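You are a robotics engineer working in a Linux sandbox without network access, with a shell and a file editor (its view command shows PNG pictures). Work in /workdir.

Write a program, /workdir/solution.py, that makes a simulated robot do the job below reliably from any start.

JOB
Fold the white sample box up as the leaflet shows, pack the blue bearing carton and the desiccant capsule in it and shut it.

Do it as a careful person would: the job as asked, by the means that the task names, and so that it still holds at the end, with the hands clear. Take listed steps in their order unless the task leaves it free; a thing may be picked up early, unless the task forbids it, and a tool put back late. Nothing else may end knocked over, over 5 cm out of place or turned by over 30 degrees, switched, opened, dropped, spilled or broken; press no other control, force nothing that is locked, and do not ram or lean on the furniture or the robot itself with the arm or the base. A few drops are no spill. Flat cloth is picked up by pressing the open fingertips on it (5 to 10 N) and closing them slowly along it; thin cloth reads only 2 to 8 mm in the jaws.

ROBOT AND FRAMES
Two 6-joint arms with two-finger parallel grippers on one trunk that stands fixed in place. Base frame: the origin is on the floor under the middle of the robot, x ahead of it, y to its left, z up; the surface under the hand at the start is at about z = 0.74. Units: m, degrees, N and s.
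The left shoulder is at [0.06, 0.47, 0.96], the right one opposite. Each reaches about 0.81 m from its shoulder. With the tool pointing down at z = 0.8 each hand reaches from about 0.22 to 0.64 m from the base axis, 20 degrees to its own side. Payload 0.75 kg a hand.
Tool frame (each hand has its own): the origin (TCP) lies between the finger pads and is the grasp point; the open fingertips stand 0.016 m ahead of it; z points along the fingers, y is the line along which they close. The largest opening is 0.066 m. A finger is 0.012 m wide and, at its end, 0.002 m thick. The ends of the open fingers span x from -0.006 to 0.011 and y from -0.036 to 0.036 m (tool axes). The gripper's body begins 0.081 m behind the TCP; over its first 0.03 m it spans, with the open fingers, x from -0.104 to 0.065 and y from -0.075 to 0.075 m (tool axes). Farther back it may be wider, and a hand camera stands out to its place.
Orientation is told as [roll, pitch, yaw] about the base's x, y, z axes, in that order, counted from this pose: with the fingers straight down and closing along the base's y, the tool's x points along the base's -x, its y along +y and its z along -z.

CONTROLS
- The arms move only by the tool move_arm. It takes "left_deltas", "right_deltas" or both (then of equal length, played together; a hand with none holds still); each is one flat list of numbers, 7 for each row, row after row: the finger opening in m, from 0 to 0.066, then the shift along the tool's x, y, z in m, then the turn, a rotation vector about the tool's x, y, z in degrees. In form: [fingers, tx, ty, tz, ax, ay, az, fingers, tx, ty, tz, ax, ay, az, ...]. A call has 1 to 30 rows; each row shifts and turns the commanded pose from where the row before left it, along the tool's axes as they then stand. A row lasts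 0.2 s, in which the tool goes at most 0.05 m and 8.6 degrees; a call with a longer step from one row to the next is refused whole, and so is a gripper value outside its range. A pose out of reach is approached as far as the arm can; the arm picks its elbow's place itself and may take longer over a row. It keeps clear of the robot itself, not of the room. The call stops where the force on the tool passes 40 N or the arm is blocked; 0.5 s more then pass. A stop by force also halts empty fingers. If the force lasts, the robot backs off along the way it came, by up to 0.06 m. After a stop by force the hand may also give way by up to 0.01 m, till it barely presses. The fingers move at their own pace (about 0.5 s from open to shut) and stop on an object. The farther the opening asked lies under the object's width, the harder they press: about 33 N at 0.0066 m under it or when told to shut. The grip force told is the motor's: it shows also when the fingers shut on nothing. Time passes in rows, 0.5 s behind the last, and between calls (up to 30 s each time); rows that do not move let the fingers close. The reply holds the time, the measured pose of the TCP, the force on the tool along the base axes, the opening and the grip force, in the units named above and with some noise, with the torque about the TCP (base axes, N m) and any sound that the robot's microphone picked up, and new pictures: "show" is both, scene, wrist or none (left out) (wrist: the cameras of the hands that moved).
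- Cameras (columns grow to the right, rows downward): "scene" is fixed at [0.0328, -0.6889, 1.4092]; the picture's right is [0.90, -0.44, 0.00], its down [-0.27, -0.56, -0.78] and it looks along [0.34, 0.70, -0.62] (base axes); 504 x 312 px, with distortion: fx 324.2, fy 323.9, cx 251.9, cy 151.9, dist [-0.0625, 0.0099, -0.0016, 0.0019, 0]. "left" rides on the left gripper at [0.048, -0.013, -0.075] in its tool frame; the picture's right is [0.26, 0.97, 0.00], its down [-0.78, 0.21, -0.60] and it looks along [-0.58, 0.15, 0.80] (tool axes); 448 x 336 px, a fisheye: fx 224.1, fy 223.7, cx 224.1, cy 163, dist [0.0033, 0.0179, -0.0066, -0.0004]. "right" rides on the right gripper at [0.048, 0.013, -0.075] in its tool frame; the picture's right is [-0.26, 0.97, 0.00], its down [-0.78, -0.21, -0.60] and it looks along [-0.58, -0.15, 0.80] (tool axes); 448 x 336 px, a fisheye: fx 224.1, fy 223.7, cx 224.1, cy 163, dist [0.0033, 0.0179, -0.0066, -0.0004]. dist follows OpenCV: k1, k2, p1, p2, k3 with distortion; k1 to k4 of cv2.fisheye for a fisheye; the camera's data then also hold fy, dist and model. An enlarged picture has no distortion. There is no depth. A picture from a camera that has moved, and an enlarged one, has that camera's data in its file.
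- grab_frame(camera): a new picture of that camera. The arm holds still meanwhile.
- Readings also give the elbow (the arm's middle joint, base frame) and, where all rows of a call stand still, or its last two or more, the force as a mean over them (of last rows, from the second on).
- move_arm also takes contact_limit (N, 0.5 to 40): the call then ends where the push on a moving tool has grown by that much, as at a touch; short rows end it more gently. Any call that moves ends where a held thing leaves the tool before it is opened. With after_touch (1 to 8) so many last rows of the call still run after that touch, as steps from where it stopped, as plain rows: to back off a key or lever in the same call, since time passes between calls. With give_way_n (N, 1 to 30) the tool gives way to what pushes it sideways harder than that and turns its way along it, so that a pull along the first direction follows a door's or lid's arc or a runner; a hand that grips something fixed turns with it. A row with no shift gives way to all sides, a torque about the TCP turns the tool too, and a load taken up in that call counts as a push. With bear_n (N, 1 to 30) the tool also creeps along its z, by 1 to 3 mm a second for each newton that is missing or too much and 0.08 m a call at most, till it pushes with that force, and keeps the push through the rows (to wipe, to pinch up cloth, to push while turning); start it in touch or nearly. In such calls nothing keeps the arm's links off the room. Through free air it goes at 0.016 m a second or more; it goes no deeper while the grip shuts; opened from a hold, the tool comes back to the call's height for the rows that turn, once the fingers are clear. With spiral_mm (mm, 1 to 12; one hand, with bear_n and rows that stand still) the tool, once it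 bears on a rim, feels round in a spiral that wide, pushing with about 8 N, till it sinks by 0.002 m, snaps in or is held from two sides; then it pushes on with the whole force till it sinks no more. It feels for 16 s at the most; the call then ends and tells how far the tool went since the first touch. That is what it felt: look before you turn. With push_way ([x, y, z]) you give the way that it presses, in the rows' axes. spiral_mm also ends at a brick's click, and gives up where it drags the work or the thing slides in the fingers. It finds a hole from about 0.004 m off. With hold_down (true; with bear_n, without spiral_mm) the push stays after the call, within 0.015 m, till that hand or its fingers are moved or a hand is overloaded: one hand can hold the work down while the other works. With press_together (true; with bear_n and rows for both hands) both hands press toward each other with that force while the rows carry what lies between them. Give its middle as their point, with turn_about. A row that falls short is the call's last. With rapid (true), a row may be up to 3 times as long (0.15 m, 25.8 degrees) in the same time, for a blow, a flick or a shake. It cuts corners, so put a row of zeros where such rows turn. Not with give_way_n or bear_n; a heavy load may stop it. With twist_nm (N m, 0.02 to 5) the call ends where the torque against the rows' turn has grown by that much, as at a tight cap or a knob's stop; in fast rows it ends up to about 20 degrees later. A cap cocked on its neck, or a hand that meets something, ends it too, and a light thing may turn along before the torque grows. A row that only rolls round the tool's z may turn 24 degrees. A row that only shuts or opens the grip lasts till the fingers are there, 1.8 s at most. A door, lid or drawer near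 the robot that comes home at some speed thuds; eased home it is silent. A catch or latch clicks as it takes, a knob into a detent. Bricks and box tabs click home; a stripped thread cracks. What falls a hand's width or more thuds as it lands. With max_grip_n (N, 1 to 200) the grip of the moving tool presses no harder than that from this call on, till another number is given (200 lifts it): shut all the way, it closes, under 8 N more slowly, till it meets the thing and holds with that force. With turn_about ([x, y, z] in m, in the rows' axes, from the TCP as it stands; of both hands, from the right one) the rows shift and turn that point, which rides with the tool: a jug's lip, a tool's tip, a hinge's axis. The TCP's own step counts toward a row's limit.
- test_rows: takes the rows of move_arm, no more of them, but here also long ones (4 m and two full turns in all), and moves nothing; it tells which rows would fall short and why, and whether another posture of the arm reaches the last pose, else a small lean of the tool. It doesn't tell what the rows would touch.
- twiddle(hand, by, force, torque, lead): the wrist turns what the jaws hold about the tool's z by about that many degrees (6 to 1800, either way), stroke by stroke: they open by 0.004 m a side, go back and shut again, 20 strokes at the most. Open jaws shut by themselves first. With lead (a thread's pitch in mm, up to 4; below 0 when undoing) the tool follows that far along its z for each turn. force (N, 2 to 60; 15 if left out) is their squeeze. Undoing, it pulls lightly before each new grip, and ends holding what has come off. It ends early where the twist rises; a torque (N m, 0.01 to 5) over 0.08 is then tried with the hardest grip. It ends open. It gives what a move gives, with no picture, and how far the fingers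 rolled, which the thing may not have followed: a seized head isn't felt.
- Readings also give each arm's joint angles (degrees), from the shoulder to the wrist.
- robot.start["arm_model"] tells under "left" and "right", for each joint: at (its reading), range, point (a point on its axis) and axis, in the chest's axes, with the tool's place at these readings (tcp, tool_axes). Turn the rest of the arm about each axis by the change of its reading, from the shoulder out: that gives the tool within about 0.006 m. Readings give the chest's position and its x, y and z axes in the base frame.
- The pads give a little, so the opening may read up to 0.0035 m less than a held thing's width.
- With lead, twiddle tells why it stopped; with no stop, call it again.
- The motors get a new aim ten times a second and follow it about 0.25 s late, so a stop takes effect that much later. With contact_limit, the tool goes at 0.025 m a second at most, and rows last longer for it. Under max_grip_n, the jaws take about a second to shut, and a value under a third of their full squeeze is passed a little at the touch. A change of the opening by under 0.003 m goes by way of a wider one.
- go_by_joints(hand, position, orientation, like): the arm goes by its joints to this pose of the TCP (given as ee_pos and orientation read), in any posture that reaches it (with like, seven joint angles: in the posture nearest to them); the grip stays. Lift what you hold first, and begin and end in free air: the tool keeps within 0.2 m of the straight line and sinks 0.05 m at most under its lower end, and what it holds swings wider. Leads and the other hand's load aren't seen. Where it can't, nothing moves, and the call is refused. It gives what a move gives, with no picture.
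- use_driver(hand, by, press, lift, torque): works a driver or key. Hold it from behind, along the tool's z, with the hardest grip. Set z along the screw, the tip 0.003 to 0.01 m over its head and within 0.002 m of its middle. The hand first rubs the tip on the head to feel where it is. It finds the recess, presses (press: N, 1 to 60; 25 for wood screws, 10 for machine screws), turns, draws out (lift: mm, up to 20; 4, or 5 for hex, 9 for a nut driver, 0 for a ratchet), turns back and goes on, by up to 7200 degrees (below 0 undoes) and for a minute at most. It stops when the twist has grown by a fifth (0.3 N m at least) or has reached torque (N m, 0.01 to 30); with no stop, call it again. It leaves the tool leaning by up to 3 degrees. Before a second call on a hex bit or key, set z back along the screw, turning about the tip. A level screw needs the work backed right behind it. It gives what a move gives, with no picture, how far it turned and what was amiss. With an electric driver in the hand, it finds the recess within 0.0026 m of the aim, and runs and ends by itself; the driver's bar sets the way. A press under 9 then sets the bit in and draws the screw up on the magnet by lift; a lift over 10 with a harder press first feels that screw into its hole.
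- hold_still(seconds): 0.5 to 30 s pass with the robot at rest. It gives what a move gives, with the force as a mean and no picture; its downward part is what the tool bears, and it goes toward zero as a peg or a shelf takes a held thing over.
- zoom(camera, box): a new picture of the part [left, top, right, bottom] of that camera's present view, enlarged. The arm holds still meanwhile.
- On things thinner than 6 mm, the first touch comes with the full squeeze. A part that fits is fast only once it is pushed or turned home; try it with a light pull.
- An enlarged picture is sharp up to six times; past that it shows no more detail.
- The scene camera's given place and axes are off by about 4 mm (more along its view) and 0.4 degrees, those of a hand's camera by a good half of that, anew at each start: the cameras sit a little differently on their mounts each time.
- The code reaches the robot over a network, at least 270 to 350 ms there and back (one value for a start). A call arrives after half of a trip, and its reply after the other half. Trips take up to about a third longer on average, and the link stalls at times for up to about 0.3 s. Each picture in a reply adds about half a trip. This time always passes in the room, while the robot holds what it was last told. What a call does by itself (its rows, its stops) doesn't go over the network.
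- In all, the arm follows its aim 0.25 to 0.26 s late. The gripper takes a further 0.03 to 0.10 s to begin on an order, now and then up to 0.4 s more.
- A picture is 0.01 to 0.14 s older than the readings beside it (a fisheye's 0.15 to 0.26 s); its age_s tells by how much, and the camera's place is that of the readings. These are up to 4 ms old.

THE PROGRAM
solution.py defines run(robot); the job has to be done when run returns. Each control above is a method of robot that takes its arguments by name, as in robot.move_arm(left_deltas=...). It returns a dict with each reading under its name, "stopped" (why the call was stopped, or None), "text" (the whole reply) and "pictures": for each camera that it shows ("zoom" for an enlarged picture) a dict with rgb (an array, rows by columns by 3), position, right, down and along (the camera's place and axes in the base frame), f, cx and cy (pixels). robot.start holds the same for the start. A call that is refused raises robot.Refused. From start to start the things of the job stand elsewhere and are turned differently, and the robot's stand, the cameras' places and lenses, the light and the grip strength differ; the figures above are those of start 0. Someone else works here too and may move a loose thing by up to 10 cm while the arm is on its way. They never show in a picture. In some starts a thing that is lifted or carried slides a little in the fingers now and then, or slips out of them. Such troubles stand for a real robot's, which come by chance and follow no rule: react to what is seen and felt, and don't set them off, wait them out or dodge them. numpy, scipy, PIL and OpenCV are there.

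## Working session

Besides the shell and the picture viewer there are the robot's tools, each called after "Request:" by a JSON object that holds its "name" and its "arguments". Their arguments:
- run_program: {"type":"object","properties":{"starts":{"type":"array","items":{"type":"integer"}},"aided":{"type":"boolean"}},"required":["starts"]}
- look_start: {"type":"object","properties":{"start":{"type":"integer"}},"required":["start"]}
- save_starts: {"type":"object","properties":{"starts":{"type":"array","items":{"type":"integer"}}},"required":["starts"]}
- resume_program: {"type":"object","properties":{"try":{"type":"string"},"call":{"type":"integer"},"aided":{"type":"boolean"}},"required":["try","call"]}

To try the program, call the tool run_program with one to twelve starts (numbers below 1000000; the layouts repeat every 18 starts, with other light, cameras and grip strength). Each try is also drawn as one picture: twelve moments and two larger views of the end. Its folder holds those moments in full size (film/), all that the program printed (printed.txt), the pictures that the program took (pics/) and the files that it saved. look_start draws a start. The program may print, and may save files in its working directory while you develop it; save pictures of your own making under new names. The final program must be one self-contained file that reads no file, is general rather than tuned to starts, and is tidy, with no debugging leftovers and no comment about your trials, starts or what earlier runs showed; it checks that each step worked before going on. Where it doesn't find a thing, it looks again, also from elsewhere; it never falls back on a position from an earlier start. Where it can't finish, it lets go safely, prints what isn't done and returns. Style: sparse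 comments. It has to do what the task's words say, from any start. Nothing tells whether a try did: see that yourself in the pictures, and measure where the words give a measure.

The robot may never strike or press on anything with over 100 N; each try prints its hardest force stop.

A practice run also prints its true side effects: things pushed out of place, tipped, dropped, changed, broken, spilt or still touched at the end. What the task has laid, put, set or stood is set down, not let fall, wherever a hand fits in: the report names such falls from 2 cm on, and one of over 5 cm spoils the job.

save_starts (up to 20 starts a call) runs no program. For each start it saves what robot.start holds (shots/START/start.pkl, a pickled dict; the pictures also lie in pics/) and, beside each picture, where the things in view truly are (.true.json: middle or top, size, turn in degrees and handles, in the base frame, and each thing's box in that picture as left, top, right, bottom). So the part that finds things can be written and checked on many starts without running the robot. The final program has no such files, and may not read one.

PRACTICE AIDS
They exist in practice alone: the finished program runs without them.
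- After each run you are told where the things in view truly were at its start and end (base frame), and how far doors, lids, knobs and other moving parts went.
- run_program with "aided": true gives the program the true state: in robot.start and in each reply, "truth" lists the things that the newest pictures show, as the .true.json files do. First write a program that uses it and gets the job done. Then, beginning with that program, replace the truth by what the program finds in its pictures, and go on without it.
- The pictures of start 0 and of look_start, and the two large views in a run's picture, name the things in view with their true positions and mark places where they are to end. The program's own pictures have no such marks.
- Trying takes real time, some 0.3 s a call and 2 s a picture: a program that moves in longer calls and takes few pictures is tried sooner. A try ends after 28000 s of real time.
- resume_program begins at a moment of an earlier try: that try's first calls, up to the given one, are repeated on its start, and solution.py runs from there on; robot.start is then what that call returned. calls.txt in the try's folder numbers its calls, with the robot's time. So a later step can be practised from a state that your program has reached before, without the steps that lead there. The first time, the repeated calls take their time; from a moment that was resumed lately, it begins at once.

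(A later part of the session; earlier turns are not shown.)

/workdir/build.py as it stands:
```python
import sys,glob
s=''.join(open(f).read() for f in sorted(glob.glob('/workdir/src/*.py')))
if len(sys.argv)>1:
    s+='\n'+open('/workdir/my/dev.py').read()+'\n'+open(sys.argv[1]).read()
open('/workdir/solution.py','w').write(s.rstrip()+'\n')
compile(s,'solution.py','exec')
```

```bash
cd /workdir; ls; wc -l src/*.py my/*.py
```

```text
build.py
my
pics
runs
shots
solution.py
src
start0
  105 src/10_kin.py
  107 src/20_model.py
  225 src/30_cam.py
   33 src/35_hand.py
  121 src/40_robot.py
  125 src/60_job.py
   39 my/boxm.py
   21 my/cal.py
   27 my/cal2.py
  135 my/dev.py
   13 my/e1.py
    4 my/e2.py
   15 my/e3.py
   58 my/fit0.py
   19 my/geo.py
   24 my/hys.py
   17 my/hys2.py
   41 my/kin.py
   15 my/leaf.py
   12 my/lib.py
   97 my/mock.py
   14 my/mont.py
  135 my/old_rock.py
    5 my/t.py
   12 my/tab.py
   15 my/tab2.py
   20 my/v.py
 1454 total
```

```bash
cd /workdir; cat src/10_kin.py src/20_model.py src/35_hand.py src/40_robot.py
```

```text
"""Fold the sample box as its leaflet shows, pack the carton and the capsule, and shut it."""
import copy

import cv2
import numpy as np
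from scipy.ndimage import map_coordinates
from scipy.spatial.transform import Rotation as Rot

MM = 0.001
DEG = np.pi / 180
TABLE = 0.74
OPEN = 0.066
HANDS = ("left", "right")
TIP = np.array([3.8, 0, 16.0]) * MM
EX, EY, EZ = np.eye(3)


class Trouble(Exception):
    pass


# ---------------------------------------------------------------- geometry

def vec(*v):
    return np.array(v, float)


def unit(v):
    return np.asarray(v, float) / (np.linalg.norm(v) + 1e-12)


def rx(a):
    c, s = np.cos(a), np.sin(a)
    return np.array([[1, 0, 0], [0, c, -s], [0, s, c]])


def ry(a):
    c, s = np.cos(a), np.sin(a)
    return np.array([[c, 0, s], [0, 1, 0], [-s, 0, c]])


def rz(a):
    c, s = np.cos(a), np.sin(a)
    return np.array([[c, -s, 0], [s, c, 0], [0, 0, 1]])


def rotation(v):
    return cv2.Rodrigues(np.asarray(v, float))[0]


def rotvec(R):
    return Rot.from_matrix(R).as_rotvec()


def wrap(a, period=2 * np.pi):
    return (a + period / 2) % period - period / 2


DOWN = np.diag([-1.0, 1.0, -1.0])


def aim(yaw, lean_x=0.0, lean_y=0.0):
    """Tool axes: turned by yaw, the fingers then swung toward +x and +y (all in degrees)."""
    return rotation(vec(lean_y, -lean_x, 0) * DEG) @ rz(yaw * DEG) @ DOWN


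# ---------------------------------------------------------------- arm kinematics

UPPER, FORE, WRIST = np.hypot(0.06, 0.3), 0.3, 0.2
UPPER_BEND = np.arctan2(0.06, 0.3)
LINK_TO_TOOL = np.array([[0, 0, 1.0], [0, 1, 0], [-1, 0, 0]])
SHOULDER = {"left": vec(0.06, 0.47, 0.96), "right": vec(0.06, -0.47, 0.96)}
JOINT_RANGE = np.array([[-170, 170], [-100, 66], [17, 174], [-170, 170], [6, 122], [-170, 170]]) * DEG


def forward(hand, q):
    """TCP, tool axes, and the axis and a point of each joint."""
    A = rz(q[0])
    shoulder = SHOULDER[hand]
    elbow = shoulder + (A @ ry(q[1] + UPPER_BEND))[:, 2] * UPPER
    B = A @ ry(q[1] + q[2] - np.pi / 2)
    wrist = elbow + B[:, 0] * FORE
    C = B @ rx(q[3])
    D = C @ ry(q[4])
    axes = np.array([A[:, 2], A[:, 1], A[:, 1], B[:, 0], C[:, 1], D[:, 0]])
    points = np.array([shoulder, shoulder, elbow, wrist, wrist, wrist])
    return wrist + D[:, 0] * WRIST, D @ rx(q[5]) @ LINK_TO_TOOL, axes, points


def inverse(hand, p, R):
    """Joint angles with the elbow up; the arm is stretched toward a pose that is too far."""
    d = p - R[:, 2] * WRIST - SHOULDER[hand]
    heading, out = np.arctan2(d[1], d[0]), np.hypot(d[0], d[1])
    span = np.clip(np.hypot(out, d[2]), 0.05, UPPER + FORE - 1e-6)
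    lift = np.arctan2(out, d[2]) - np.arccos((UPPER ** 2 + span ** 2 - FORE ** 2) / (2 * UPPER * span)) - UPPER_BEND
    bend = np.pi - np.arccos((UPPER ** 2 + FORE ** 2 - span ** 2) / (2 * UPPER * FORE)) + UPPER_BEND
    M = (rz(heading) @ ry(lift + bend - np.pi / 2)).T @ R @ LINK_TO_TOOL.T
    return vec(heading, lift, bend, np.arctan2(M[1, 0], -M[2, 0]), np.arccos(np.clip(M[0, 0], -1, 1)),
               np.arctan2(M[0, 1], M[0, 2]))


def in_range(q):
    return bool(np.all(q >= JOINT_RANGE[:, 0]) and np.all(q <= JOINT_RANGE[:, 1]))


# ---------------------------------------------------------------- the blank
# Box frame: origin on the table under the middle of the floor panel, y toward the rolled front wall,
# x toward the "far" side wall. Outlines are in mm, anticlockwise.

HALF = 1.4 * MM


def mirrored(points):
    return [(-x, y) for x, y in points[::-1]]


def both_halves(points):
    return points + mirrored(points)


def make_panels():
    """name: (parent, point on the hinge, hinge axis, outline)"""
    panels = {
        "floor": (None, (0, 0), (1, 0), both_halves([(76.5, -81.6), (76.5, 81.6)])),
        "front": ("floor", (0, 81.6), (1, 0), both_halves([(76.5, 81.6), (77.8, 87.7), (77.8, 131.7), (73.6, 131.7)])),
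        "top": ("front", (0, 130.7), (1, 0), both_halves([(73.6, 131.7), (73.5, 137.4)])),
        "inner": ("top", (0, 137.4), (1, 0), both_halves(
            [(73.5, 137.4), (70.7, 185.9), (59.7, 185.9), (57.5, 188.9), (26.6, 188.9), (24.2, 185.9)])),
        "back": ("floor", (0, -81.6), (-1, 0), both_halves([(72.4, -131.2), (76.2, -131.2), (76.2, -81.6)])),
        "lid": ("back", (0, -130.7), (-1, 0), both_halves(
            [(67, -284.6), (72.4, -284.6), (72.4, -277.5), (72.4, -137.5), (72.4, -131.2)])),
        "flap": ("lid", (0, -283.6), (-1, 0), both_halves([(55.1, -324.7), (67, -284.6)])),
    }
    for side, s in (("far", 1), ("near", -1)):
        flip = list if s > 0 else mirrored
        panels[side] = ("floor", (76.5 * s, 0), (0, -s), flip(
            [(76.5, -79), (80.2, -79), (123.3, -79), (125.2, -79), (125.2, 79), (123.3, 79), (80.2, 79), (76.5, 79)]))
        panels[side + " front ear"] = (side, (0, 78.2), (1, 0), flip(
            [(80.2, 79), (123.3, 79), (123.3, 119.5), (113.4, 139.3), (80.2, 139.3)]))
        panels[side + " back ear"] = (side, (0, -78.2), (-1, 0), flip(
            [(80.2, -134.2), (113.3, -134.2), (123.3, -114.3), (123.3, -79), (80.2, -79)]))
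        panels[side + " wing"] = ("lid", (71.9 * s, 0), (0, -s), flip(
            [(72.4, -277.5), (112.6, -261), (112.6, -181.8), (104.9, -166.2), (96.7, -153.5), (88, -144),
             (80, -138.7), (72.4, -137.5)]))
    return {name: (parent, vec(*pivot, 0) * MM, vec(*axis, 0), np.array(outline) * MM)
            for name, (parent, pivot, axis, outline) in panels.items()}


PANELS = make_panels()
NAMES = list(PANELS)
HINGES = NAMES[1:]
SLOTS = [np.array([(a, 73.7), (a, 78.7), (b, 78.7), (b, 73.7)]) * MM for a, b in ((23.5, 60.6), (-60.6, -23.5))]


def within(outline, p):
    return cv2.pointPolygonTest((outline / MM).astype(np.float32), (float(p[0] / MM), float(p[1] / MM)), False) > 0


def sample_edges(step=4 * MM):
    """Points along all outlines: panel, place, outward normal, and the panel across a crease (-1 at a cut)."""
    found = []
    for k, name in enumerate(NAMES):
        for outline in [PANELS[name][3]] + (SLOTS if name == "floor" else []):
            for a, b in zip(outline, np.roll(outline, -1, 0)):
                length = np.linalg.norm(b - a)
                if length < 7 * MM:
                    continue
                along = (b - a) / length
                out = vec(along[1], -along[0])
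                n = max(1, int((length - 3 * MM) / step))
                for s in (np.arange(n) + 0.5) / n * (length - 3 * MM) + 1.5 * MM:
                    p = a + s * along
                    across = [j for j, m in enumerate(NAMES) if j != k and within(PANELS[m][3], p + out * 0.6 * MM)]
                    found.append((k, [*p, 0], [*out, 0], across[0] if across else -1))
    return [np.array(column) for column in zip(*found)]


EDGE_PANEL, EDGE_POINT, EDGE_OUT, EDGE_ACROSS = sample_edges()


class Box:
    """Place of the box on the table and the angle of each crease (degrees)."""

    def __init__(self, x=0.0, y=0.0, yaw=0.0, angles=None):
        self.x, self.y, self.yaw = x, y, yaw
        self.angles = dict.fromkeys(HINGES, 0.0) | (angles or {})

    def copy(self, angles=None):
        return Box(self.x, self.y, self.yaw, self.angles | (angles or {}))

    @property
    def R(self):
        return rz(self.yaw)

    def at(self, x, y, z):
        """A point given in mm in the box frame, in the base frame."""
        return vec(self.x, self.y, TABLE) + self.R @ vec(x, y, z) * MM

    def local(self, p):
        return self.R.T @ (p - vec(self.x, self.y, TABLE)) / MM

    def frames(self):
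        """For each panel, what carries a point of the flat blank's mid-plane to the base frame."""
        frames = {"floor": (self.R, vec(self.x, self.y, TABLE + HALF))}
        for name in HINGES:
            parent, pivot, axis, _ = PANELS[name]
            R, t = frames[parent]
            turn = rotation(axis * self.angles[name] * DEG)
            frames[name] = (R @ turn, t + R @ (pivot - turn @ pivot))
        return frames


# ---------------------------------------------------------------- the shape of the arms

def block(x0, x1, y0, y1, z0, z1):
    return np.array([(x, y, z) for x in (x0, x1) for y in (y0, y1) for z in (z0, z1)], float)


FINGER = np.array([(x, y, z) for z, xs, ys in ((16, (-1, 8.8), (0, 2.5)), (-41, (-24, 24), (4, 25)),
                                               (-51, (-25, 25), (4.5, 25.5))) for x in xs for y in ys])
FINGER_ROOT = block(-20, 20, 5, 25.5, -81, -51)
BODY = [np.r_[block(-20, 20, -76, 76, -104, -76), block(-34, 34, -20, 20, -104, -98)],
        block(-24, 24, -22, 22, -160, -104),
        block(-24, 24, -32, 32, -225, -160),
        np.r_[block(-107, -100, -22, 22, -122, -95), block(-70, -62, -22, 22, -138, -113)],
        block(-70, -24, -12, 12, -138, -122)]
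LENS = block(38, 64, -13, 13, -92, -66)


def hand_parts(hand, gap):
    """Convex pieces of a hand in its tool frame; the first two are the fingers."""
    sides = [(part + EY * gap / MM / 2) * vec(1, s, 1) for part in (FINGER, FINGER_ROOT) for s in (1, -1)]
    return [part * MM for part in sides + BODY + [LENS + EY * (13 if hand == "right" else -13)]]


def arm_parts(hand, q, gap):
    p, R, axes, points = forward(hand, q)
    parts = [part @ R.T + p for part in hand_parts(hand, gap)]
    for a, b in ((points[2], points[3]), (points[1], points[2])):
        along = unit(b - a)
        frame = np.array([along, axes[1], np.cross(along, axes[1])])
        parts.append(block(-0.03, np.linalg.norm(b - a) + 0.02, -0.04, 0.04, -0.035, 0.035) @ frame + a)
    return parts


# ---------------------------------------------------------------- moving the arms

PLAY = vec(0.08, 0.7, 0.45, 0.15, 0.25, 0.22) * DEG
SAG = vec(0, 0.28, 0.08, 0.25, 0, -0.05) * DEG
STIFFNESS = vec(45, 230, 200, 12, 37, 10)


class Pose:
    """Where the point between the fingertips is to be, the tool's axes, the opening and the push (N)."""

    def __init__(self, p, R, gap, force=(0, 0, 0)):
        self.p, self.R, self.gap, self.force = np.array(p, float), R, gap, np.array(force, float)

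    def but(self, **changes):
        return Pose(**(vars(self) | changes))

    def shifted(self, d):
        return self.but(p=self.p + d)

    def toward(self, other, t):
        return Pose(self.p + (other.p - self.p) * t, rotation(rotvec(other.R @ self.R.T) * t) @ self.R,
                    other.gap, self.force + (other.force - self.force) * t)


class Arm:
    """Turns true poses into rows, allowing for the readings' offsets and the joints' play and softness."""

    def __init__(self, hand, calibration, reply):
        self.hand, self.calibration = hand, calibration
        self.read(reply)
        self.sag = SAG.copy()
        self.resync()

    def read(self, reply):
        h = self.hand
        self.told = (np.array(reply[h + "_ee_pos"]),
                     Rot.from_euler("xyz", reply[h + "_orientation"], degrees=True).as_matrix() @ DOWN)
        self.q = inverse(h, *self.told)
        self.gap, self.force = reply[h + "_finger_gap"], np.array(reply[h + "_ft_force"])

    def resync(self):
        self.commanded = self.told
        self.lag = np.zeros(6)
        self.wanted = self.q
        self.goal = self.pose

    @property
    def pose(self):
        p, R = forward(self.hand, self.q + self.calibration.offsets(self.hand))[:2]
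        return Pose(p + R @ TIP, R, self.gap)

    def joints(self, pose):
        return inverse(self.hand, pose.p - pose.R @ TIP, pose.R) - self.calibration.offsets(self.hand)

    def reaches(self, pose):
        return in_range(self.joints(pose))

    def row(self, pose):
        q = self.joints(pose)
        if not in_range(q):
            raise Trouble(f"the {self.hand} hand cannot reach {pose.p.round(3)}")
        self.lag = np.clip(self.lag + 3 * (q - self.wanted), -PLAY, PLAY)
        _, _, axes, points = forward(self.hand, q)
        give = np.cross(axes, pose.p - points) @ pose.force / STIFFNESS
        p, R = forward(self.hand, q + self.lag - self.sag + give)[:2]
        p0, R0 = self.commanded
        shift, turn = R0.T @ (p - p0), rotvec(R0.T @ R)
        scale = min(1.0, 0.048 / (np.linalg.norm(shift) + 1e-9), 8.4 * DEG / (np.linalg.norm(turn) + 1e-9))
        shift, turn = shift * scale, turn * scale
        self.commanded, self.wanted, self.goal = (p0 + R0 @ shift, R0 @ rotation(turn)), q, pose
        return [float(v) for v in (np.clip(pose.gap, 0, OPEN), *shift, *turn / DEG)]

    def learn(self):
        """After a move through free air: takes up a share of what the joints fell short by."""
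        self.sag += 0.4 * np.clip(self.q - self.wanted, -0.6 * DEG, 0.6 * DEG)


class Rig:
    def __init__(self, robot):
        self.robot = robot
        self.calibration = Calibration()
        self.arms = {h: Arm(h, self.calibration, robot.start) for h in HANDS}
        self.left, self.right = self.arms["left"], self.arms["right"]

    def take(self, reply):
        for arm in self.arms.values():
            arm.read(reply)
        return reply

    def move(self, step=30.0, turn=7.0, rest=0, free=False, grip=None, **paths):
        """Takes each named hand through its poses, by at most step mm and turn degrees a row."""
        paths = {h: path if isinstance(path, list) else [path] for h, path in paths.items()}
        rows = {h: [] for h in paths}
        for k in range(max(map(len, paths.values()))):
            legs = {h: (self.arms[h].goal, path[min(k, len(path) - 1)]) for h, path in paths.items()}
            n = int(np.ceil(max(max(np.linalg.norm(b.p - a.p) / MM / step, np.linalg.norm(b.force - a.force) / 4,
                                    np.linalg.norm(rotvec(b.R @ a.R.T)) / DEG / turn, 0.5)
                                for a, b in legs.values()) - 1e-6))
            for h, (a, b) in legs.items():
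                rows[h] += [self.arms[h].row(a.toward(b, (i + 1) / n)) for i in range(n)]
        for h in paths:
            rows[h] += [self.arms[h].row(self.arms[h].goal) for _ in range(rest)]
        for first in range(0, len(next(iter(rows.values()))), 30):
            call = {h + "_deltas": sum(r[first:first + 30], []) for h, r in rows.items()}
            reply = self.take(self.robot.move_arm(**call, **({"max_grip_n": grip} if grip else {})))
            if reply["stopped"]:
                for h in paths:
                    self.arms[h].resync()
                raise Trouble(reply["stopped"])
        if free:
            for h in paths:
                self.arms[h].learn()
        return reply

    def view(self, camera, picture=None):
        view = View(picture or self.robot.grab_frame(camera=camera)["pictures"][camera])
        if camera in HANDS:
            view.hand, view.q = camera, self.arms[camera].q
        return self.calibration.place(view)
```

```bash
cd /workdir; cat src/60_job.py; cat my/dev.py; cat my/e2.py
```

```text
# ---------------------------------------------------------------- the job

SIDES = {"far": 1, "near": -1}
OWN_SIDE = {"left": 1, "right": -1}
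SIDE_HINGE, SIDE_WIDTH = 76.5, 48.7
HOLD = 18.0


def arc(first, last, step=15.0):
    return np.linspace(first, last, int(np.ceil(abs(last - first) / step)) + 1)


def cos(a):
    return np.cos(a * DEG)


def sin(a):
    return np.sin(a * DEG)


class Job:
    def __init__(self, robot):
        self.rig = Rig(robot)
        self.box = None

    def at(self, p, R, gap=0.0, finger=None, force=(0, 0, 0)):
        """A pose in the box frame (mm). With finger, p is for the fingertip that lies toward that direction."""
        p = vec(*p)
        if finger is not None:
            p = p - R[:, 1] * np.sign(R[:, 1] @ finger) * gap / 2
        return Pose(self.box.at(*p), self.box.R @ R, gap * MM, self.box.R @ vec(*force))

    def move(self, hand, path, **how):
        return self.rig.move(**how, **{hand: path})

    def go(self, hand, pose, height=90):
        """Up, across and down to a pose, with the fingertips at least that many mm over the table on the way."""
        here = self.rig.arms[hand].goal.but(force=np.zeros(3))
        z = max(TABLE + height * MM, min(here.p[2], pose.p[2]))
        rise, over = [q.shifted(EZ * max(0, z - q.p[2])) for q in (here, pose)]
        arm = self.rig.arms[hand]
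        midway = rise.toward(over, 0.5).but(R=forward(hand, (arm.joints(rise) + arm.joints(over)) / 2)[1])
        self.move(hand, [here, rise, midway, over, pose], free=True)

    def stand_by(self, hand):
        s = OWN_SIDE[hand]
        self.go(hand, Pose((0.3, s * 0.27, TABLE + 0.2), aim(0), OPEN))

    def hold(self, hand, pose):
        """Comes down on the box with shut fingers and presses it on the table."""
        touch = pose.but(force=np.zeros(3))
        self.go(hand, touch.shifted(EZ * 0.015))
        self.move(hand, [touch, pose], step=5)

    def drag(self, x, y, yaw):
        """Slides the flat blank with a finger of each hand pressed on it."""
        spots = {"left": ((0, 105), aim(90, 0, -25)), "right": ((0, -150), aim(0, 0, 15))}
        for hand, (p, R) in spots.items():
            self.go(hand, self.at((*p, 18), R))
        press = lambda force: {h: self.at((*p, 3), R, force=(0, 0, -force)) for h, (p, R) in spots.items()}
        self.rig.move(step=5, **press(0))
        self.rig.move(**press(7))
        start, goal, paths = vec(self.box.x, self.box.y, self.box.yaw), vec(x, y, yaw * DEG), []
        for t in np.linspace(0, 1, 5)[1:]:
            self.box.x, self.box.y, self.box.yaw = start + (goal - start) * t
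            paths.append(press(7))
        self.rig.move(step=10, turn=3, rest=1, **{h: [p[h] for p in paths] for h in HANDS})
        self.rig.move(step=10, **{h: [press(0)[h], press(0)[h].shifted(EZ * 0.03)] for h in HANDS})

    def raise_side(self, side):
        """Hooks a side wall by its edge and pushes it well past upright: a crease keeps only half of its bend."""
        s, y = SIDES[side], -5
        out = s * EX

        def pose(x, z, lean, push=0.0, lift=0.0, gap=66, away=1):
            return self.at((s * x, y, z), aim(-90, -s * lean, away), gap, out, (-s * push, 0, lift))

        def on_edge(a, below, push):
            return pose(SIDE_HINGE + SIDE_WIDTH * cos(a) - below * 0.2, SIDE_WIDTH * sin(a) - below, 6, push, min(a / 6, 2))

        def on_face(a, push):
            return pose(SIDE_HINGE + 37 * cos(a) + 1.4 * sin(a), 1.4 + 37 * sin(a) - 1.4 * cos(a), 12,
                        push * sin(a), push * cos(a), 30, 10)

        def brace(push):
            return self.at((-s * 50, 25, 3), aim(0 if s > 0 else -180, 0, -32), force=(s * push, 0, -HOLD))

        edge = SIDE_HINGE + SIDE_WIDTH
        self.go("right", pose(edge + 6, 15, 6), height=60)
        self.hold("left", brace(0))
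        for attempt in range(4):
            press, below = (10, 0) if attempt == 0 else (3, 3)
            self.move("right", [pose(edge + 6, 0, 6), pose(edge + 6, 0, 6, 0, -1.5), pose(edge, 0, 6, 3, -1.5)], step=5)
            self.rig.move(right=[pose(edge, 0, 6, 4, -press), pose(edge, 0, 6, 10, -press), on_edge(5, below, 10),
                                 on_edge(22, below, 9), on_edge(38, below + 1, 6)],
                          left=[brace(0), brace(5)], step=3)
            self.note("38")
            if s * self.box.local(self.rig.right.pose.p - self.rig.right.goal.p + self.box.at(0, 0, 0))[0] > -13:
                break
            self.rig.move(right=[on_edge(38, -5, 0), pose(edge + 8, 35, 6)], left=brace(0), step=10)
        self.rig.move(right=[on_edge(55, 7, 5), on_edge(72, 11, 4)], left=brace(2), step=5)
        self.note("72")
        self.rig.move(right=[on_face(a, 3) for a in arc(85, 138)], left=brace(0), step=6)
        self.note("over")
        self.move("right", [on_face(a, 0) for a in arc(120, 60, 20)] + [pose(edge - 15, 70, 10, gap=30)], step=12)
        self.box.angles[side] = 70

    def fold_ear(self, hand, side, end):
        """Sweeps an ear round its crease till it lies against its side wall."""
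        s, e = SIDES[side], 1 if end == "front" else -1
        a = self.box.angles[side]
        inward = vec(-s * sin(a), 0, cos(a))
        root = vec(s * (SIDE_HINGE + 22 * cos(a)), e * 78.2, 1.4 + 22 * sin(a))
        R = aim(90 * e, -8 if side == "near" else 0, -15 * e)

        def pose(b, clear=6.0):
            along, ahead = e * EY * cos(b) + inward * sin(b), inward * cos(b) - e * EY * sin(b)
            p = root + along * 36 - ahead * clear
            return self.at((p[0], p[1], max(p[2], 20)), R, force=ahead * (b > 0))

        self.go(hand, pose(0, 22))
        self.move(hand, [pose(b) for b in arc(15, 180)], step=8, rest=1)
        self.note("ear over")
        self.move(hand, [pose(150).but(force=np.zeros(3)), pose(150).but(force=np.zeros(3)).shifted(EZ * 0.06)], step=12)
        self.box.angles[f"{side} {end} ear"] = 80
# dev helpers (appended by build.py in practice only)
import pickle, os, glob, time, sys
np.set_printoptions(suppress=True, precision=3, linewidth=200)
TRUTH={'front':'front wall','top':'wall top','inner':'inner wall','back':'back wall','lid':'lid','flap':'lid flap','far':'left side','near':'right side','far front ear':'left front ear','near front ear':'right front ear','far back ear':'left back ear','near back ear':'right back ear','far wing':'left lid wing','near wing':'right lid wing'}
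SHORT={'front':'F','top':'T','inner':'I','back':'B','lid':'L','flap':'Fl','far':'far','near':'near','far front ear':'fFE','near front ear':'nFE','far back ear':'fBE','near back ear':'nBE','far wing':'fW','near wing':'nW'}
class Spy:
    def __init__(s, robot, n0=0):
        s.r=robot; s.start=robot.start; s.Refused=robot.Refused; s.n=n0; s.truth={}; s.fresh={}; s.clock=0; s.pics=[]; s.note(robot.start)
    def note(s, r):
        s.clock=r.get('clock',s.clock)
        if r.get('truth'):
            s.fresh={t['name']:t for t in r['truth']}; s.truth.update(s.fresh)
    def __getattr__(s, name):
        f=getattr(s.r,name)
        def g(**k):
            r=f(**k); s.n+=1; s.note(r); s.last=r
            for key in r:
                if 'sound' in key or 'heard' in key or 'short' in key or 'click' in key: print('   ##',key,r[key] if not isinstance(r[key],dict) else '')
            return r
        return g
def true_box(spy):
    T=spy.truth; b=T['white sample box']; yaw=wrap((b['yaw']-180)*DEG)
    est=[]
    for n,full in TRUTH.items():
        t=spy.fresh.get('white sample box '+full)
        if t and n in('front','back','top','inner','lid','flap','far','near'):
            a=PANELS[n][2]; est.append(wrap(np.arctan2(t['axis'][1],t['axis'][0])-np.arctan2(a[1],a[0])-yaw))
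    if est: yaw+=np.clip(np.mean(est),-.5*DEG,.5*DEG)
    return Box(b['centre'][0],b['centre'][1],yaw,{n:T['white sample box '+f]['now'] for n,f in TRUTH.items() if 'white sample box '+f in T})
def say_truth(spy):
    b=true_box(spy); t=spy.truth['white sample box']
    return f"[{spy.n}|{spy.clock:.0f}s] box {b.x:.3f} {b.y:.3f} z{t['centre'][2]:.3f} {b.yaw/DEG:.1f} tilt{t['tilt']} "+' '.join(f"{SHORT[n]}={a:.0f}"+('' if 'white sample box '+TRUTH[n] in spy.fresh else '?') for n,a in b.angles.items() if abs(a)>=1)
def save(job,name):
    spy=job.rig.robot; job.rig.robot=None
    pickle.dump((spy.n,spy.truth,dump(job)),open(f'ck_{name}.pkl','wb')); job.rig.robot=spy
    print('CHECKPOINT',name,os.path.basename(os.getcwd()),'call',spy.n)
def dump(o,memo=None):
    memo={} if memo is None else memo
    if isinstance(o,(list,tuple)): return type(o)(dump(v,memo) for v in o)
    if isinstance(o,dict): return {k:dump(v,memo) for k,v in o.items()}
    if type(o).__name__ in globals() and hasattr(o,'__dict__') and not callable(o):
        if id(o) not in memo:
            memo[id(o)]=d={'__class__':type(o).__name__}; d.update({k:dump(v,memo) for k,v in vars(o).items() if not(type(o).__name__=='View' and isinstance(v,np.ndarray) and v.size>5000)})
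        return memo[id(o)]
    return o
def undump(o,memo):
    if isinstance(o,(list,tuple)): return type(o)(undump(v,memo) for v in o)
    if isinstance(o,dict):
        if '__class__' not in o: return {k:undump(v,memo) for k,v in o.items()}
        if id(o) not in memo:
            c=globals()[o['__class__']]; memo[id(o)]=x=c.__new__(c); x.__dict__.update({k:undump(v,memo) for k,v in o.items() if k!='__class__'})
        return memo[id(o)]
    return o
def load(robot,run,name):
    here=os.getcwd().split('_')[-1] if 'start' in os.getcwd() else 'start'+os.environ.get('START','*')
    n,truth,d=pickle.load(open(glob.glob(f'/workdir/runs/{run}_{here}/ck_{name}.pkl')[0],'rb'))
    job=undump(d,{}); job.rig.robot=Spy(robot,n); job.rig.robot.truth=truth|job.rig.robot.truth
    return job
def snap(job,label,cams=(),zoom=True):
    spy=job.rig.robot; k=len(spy.pics)
    if zoom:
        v=job.scene; c=job.box.at(0,0,30); u=v.project(c); r=0.21*v.focal[0]/np.linalg.norm(c-v.p)
        b=np.clip([u[0]-r,u[1]-r*.62,u[0]+r,u[1]+r*.62],0,[503,311,503,311])
        p=spy.zoom(camera='scene',box=[int(x) for x in b])['pictures']['zoom']; spy.pics.append((label,p['rgb']))
    for c in cams: spy.pics.append((label,spy.grab_frame(camera=c)['pictures'][c]['rgb']))
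    print(label,say_truth(spy) if spy.truth else '')
def tips(job):
    out=''
    for h,a in job.rig.arms.items():
        out+=f" {h[0]}:{job.box.local(a.pose.p).round(1)} e{(job.box.R.T@(a.pose.p-a.goal.p)/MM).round(1)} g{a.gap/MM:.1f} F{(job.box.R.T@a.force).round()}"
    return out
def sheet(spy,cols=4):
    if not spy.pics: return
    ims=spy.pics[-16:]; rows=(len(ims)+cols-1)//cols; M=np.zeros((rows*313,cols*450,3),np.uint8)
    for k,(l,im) in enumerate(ims):
        s=min(450/im.shape[1],313/im.shape[0]); im=cv2.resize(im[...,::-1],None,fx=s,fy=s,interpolation=cv2.INTER_AREA)[:313,:450]; r,c=divmod(k,cols)
        M[r*313:r*313+im.shape[0],c*450:c*450+im.shape[1]]=im; cv2.putText(M,l,(c*450+3,r*313+15),0,0.55,(0,0,255),2)
    cv2.imwrite('sheet.png',M); cv2.imwrite('/workdir/my/sheet.png',M)
def run(robot):
    import traceback
    global SPY
    SPY=None
    try: experiment(robot)
    except Exception: print(' < '.join(f'{f.name}:{f.lineno}' for f in traceback.extract_tb(sys.exc_info()[2])[::-1]),repr(sys.exc_info()[1])[:400])
    if SPY: sheet(SPY)
MOCK=False
def resume(robot,run,name):
    global SPY,JOB
    JOB=job=load(robot,run,name); SPY=job.rig.robot
    return job,job.rig,job.box
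def finger(p,R,gap,s,force=(0,0,0)):
    return Pose(p-R[:,1]*s*gap/2,R,gap,force)
def fing(job,h):
    a=job.rig.arms[h]; P=a.pose; b=job.box; z=b.R.T@P.R[:,2]
    return f"{h[0]}+{b.local(P.p+P.R[:,1]*a.gap/2).round(1)} -{b.local(P.p-P.R[:,1]*a.gap/2).round(1)} lean{(np.arcsin(z[:2])/DEG).round(1)} g{a.gap/MM:.1f} F{(b.R.T@a.force).round()}"
def close_up(job,label,h,s=0,r=45):
    spy=job.rig.robot; gap=job.rig.arms[h].gap; sy=1 if h=='right' else -1
    d=TIP+EY*s*gap/2-vec(.048,.013*sy,-.075); c=np.array([[-.26*sy,.97,0],[-.78,-.21*sy,-.6],[-.58,-.15*sy,.8]])@d
    u=c[:2]/np.hypot(*c[:2])*np.arctan2(np.hypot(*c[:2]),c[2])*224+(224,163)
    p=spy.zoom(camera=h,box=[int(x) for x in (u[0]-r,u[1]-r*.7,u[0]+r,u[1]+r*.7)])['pictures']['zoom']; spy.pics.append((label,p['rgb']))
    print(label,say_truth(spy) if spy.truth else '','\n   ',fing(job,h))
def ang(job,*names):
    spy=job.rig.robot
    return ' '.join(f"{SHORT[n]}={spy.truth['white sample box '+TRUTH[n]]['now']}"+('' if 'white sample box '+TRUTH[n] in spy.fresh else '?') for n in names)

def sync(job,*a,**k):
    t=true_box(job.rig.robot); b=job.box; R,d=job.offset; b.x,b.y=(rz(R)@vec(t.x,t.y,0))[:2]+d; b.yaw,b.angles=t.yaw+R,t.angles
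Job.look=sync
def note(job,label,cams=None):
    spy=job.rig.robot
    if cams is not None: snap(job,label,[c for c in cams if c!='scene'],'scene' in cams)
    else:
        print(label,say_truth(spy))
    h=getattr(job,'active',None)
    if h: a=job.rig.arms[h]; print('    ',fing(job,h),'e',(job.box.R.T@(a.pose.p-a.goal.p)/MM).round(),'G',job.grip_read)
Job.note=note
_move=Job.move
def _mv(job,hand,path,**how):
    job.active=hand; r=_move(job,hand,path,**how); job.grip_read=r.get(hand+'_gripper_force'); return r
Job.move=_mv
def begin(robot):
    global SPY,JOB
    SPY=spy=Spy(robot); JOB=job=Job(spy); rig=job.rig; job.box=box=true_box(spy); cal=rig.calibration
    job.scene=rig.view('scene',robot.start['pictures']['scene'])
    def sight(v,spread):
        info=locate_camera(v,box,spread)
        print(None if info is None else round(cal.add(v,box,info),1),end=' ')
    sight(job.scene,2)
    for h,s,o in (('right',-1,'left'),('left',1,'right')):
        job.stand_by(o)
        for i,(x,y,z,yaw,lx,ly) in enumerate([(0.33,0.05,0.9,0,0,20),(0.3,0.1,0.87,50,-10,10),(0.33,0.03,0.87,-30,15,25),(0.36,0.02,0.85,60,-25,25),(0.33,0.1,0.88,20,22,-5)]):
            rig.move(free=True,rest=1,**{h:Pose([x,box.y*.5+s*y,z],aim(-s*yaw,lx,-s*ly),OPEN)})
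            sight(rig.view(h),8 if i==0 else 2)
    t=true_box(spy); R=box.yaw-t.yaw; job.offset=(R,vec(box.x,box.y)-(rz(R)@vec(t.x,t.y,0))[:2]); print('\noff',box.x-t.x,box.y-t.y,R/DEG,len(cal.tips))
    return job,rig,box
def experiment(robot):
    job,rig,box=resume(robot,'036','drag'); job.look()
    job.raise_side('far'); job.note('free',['scene']); job.look()
    save(job,'far')
```

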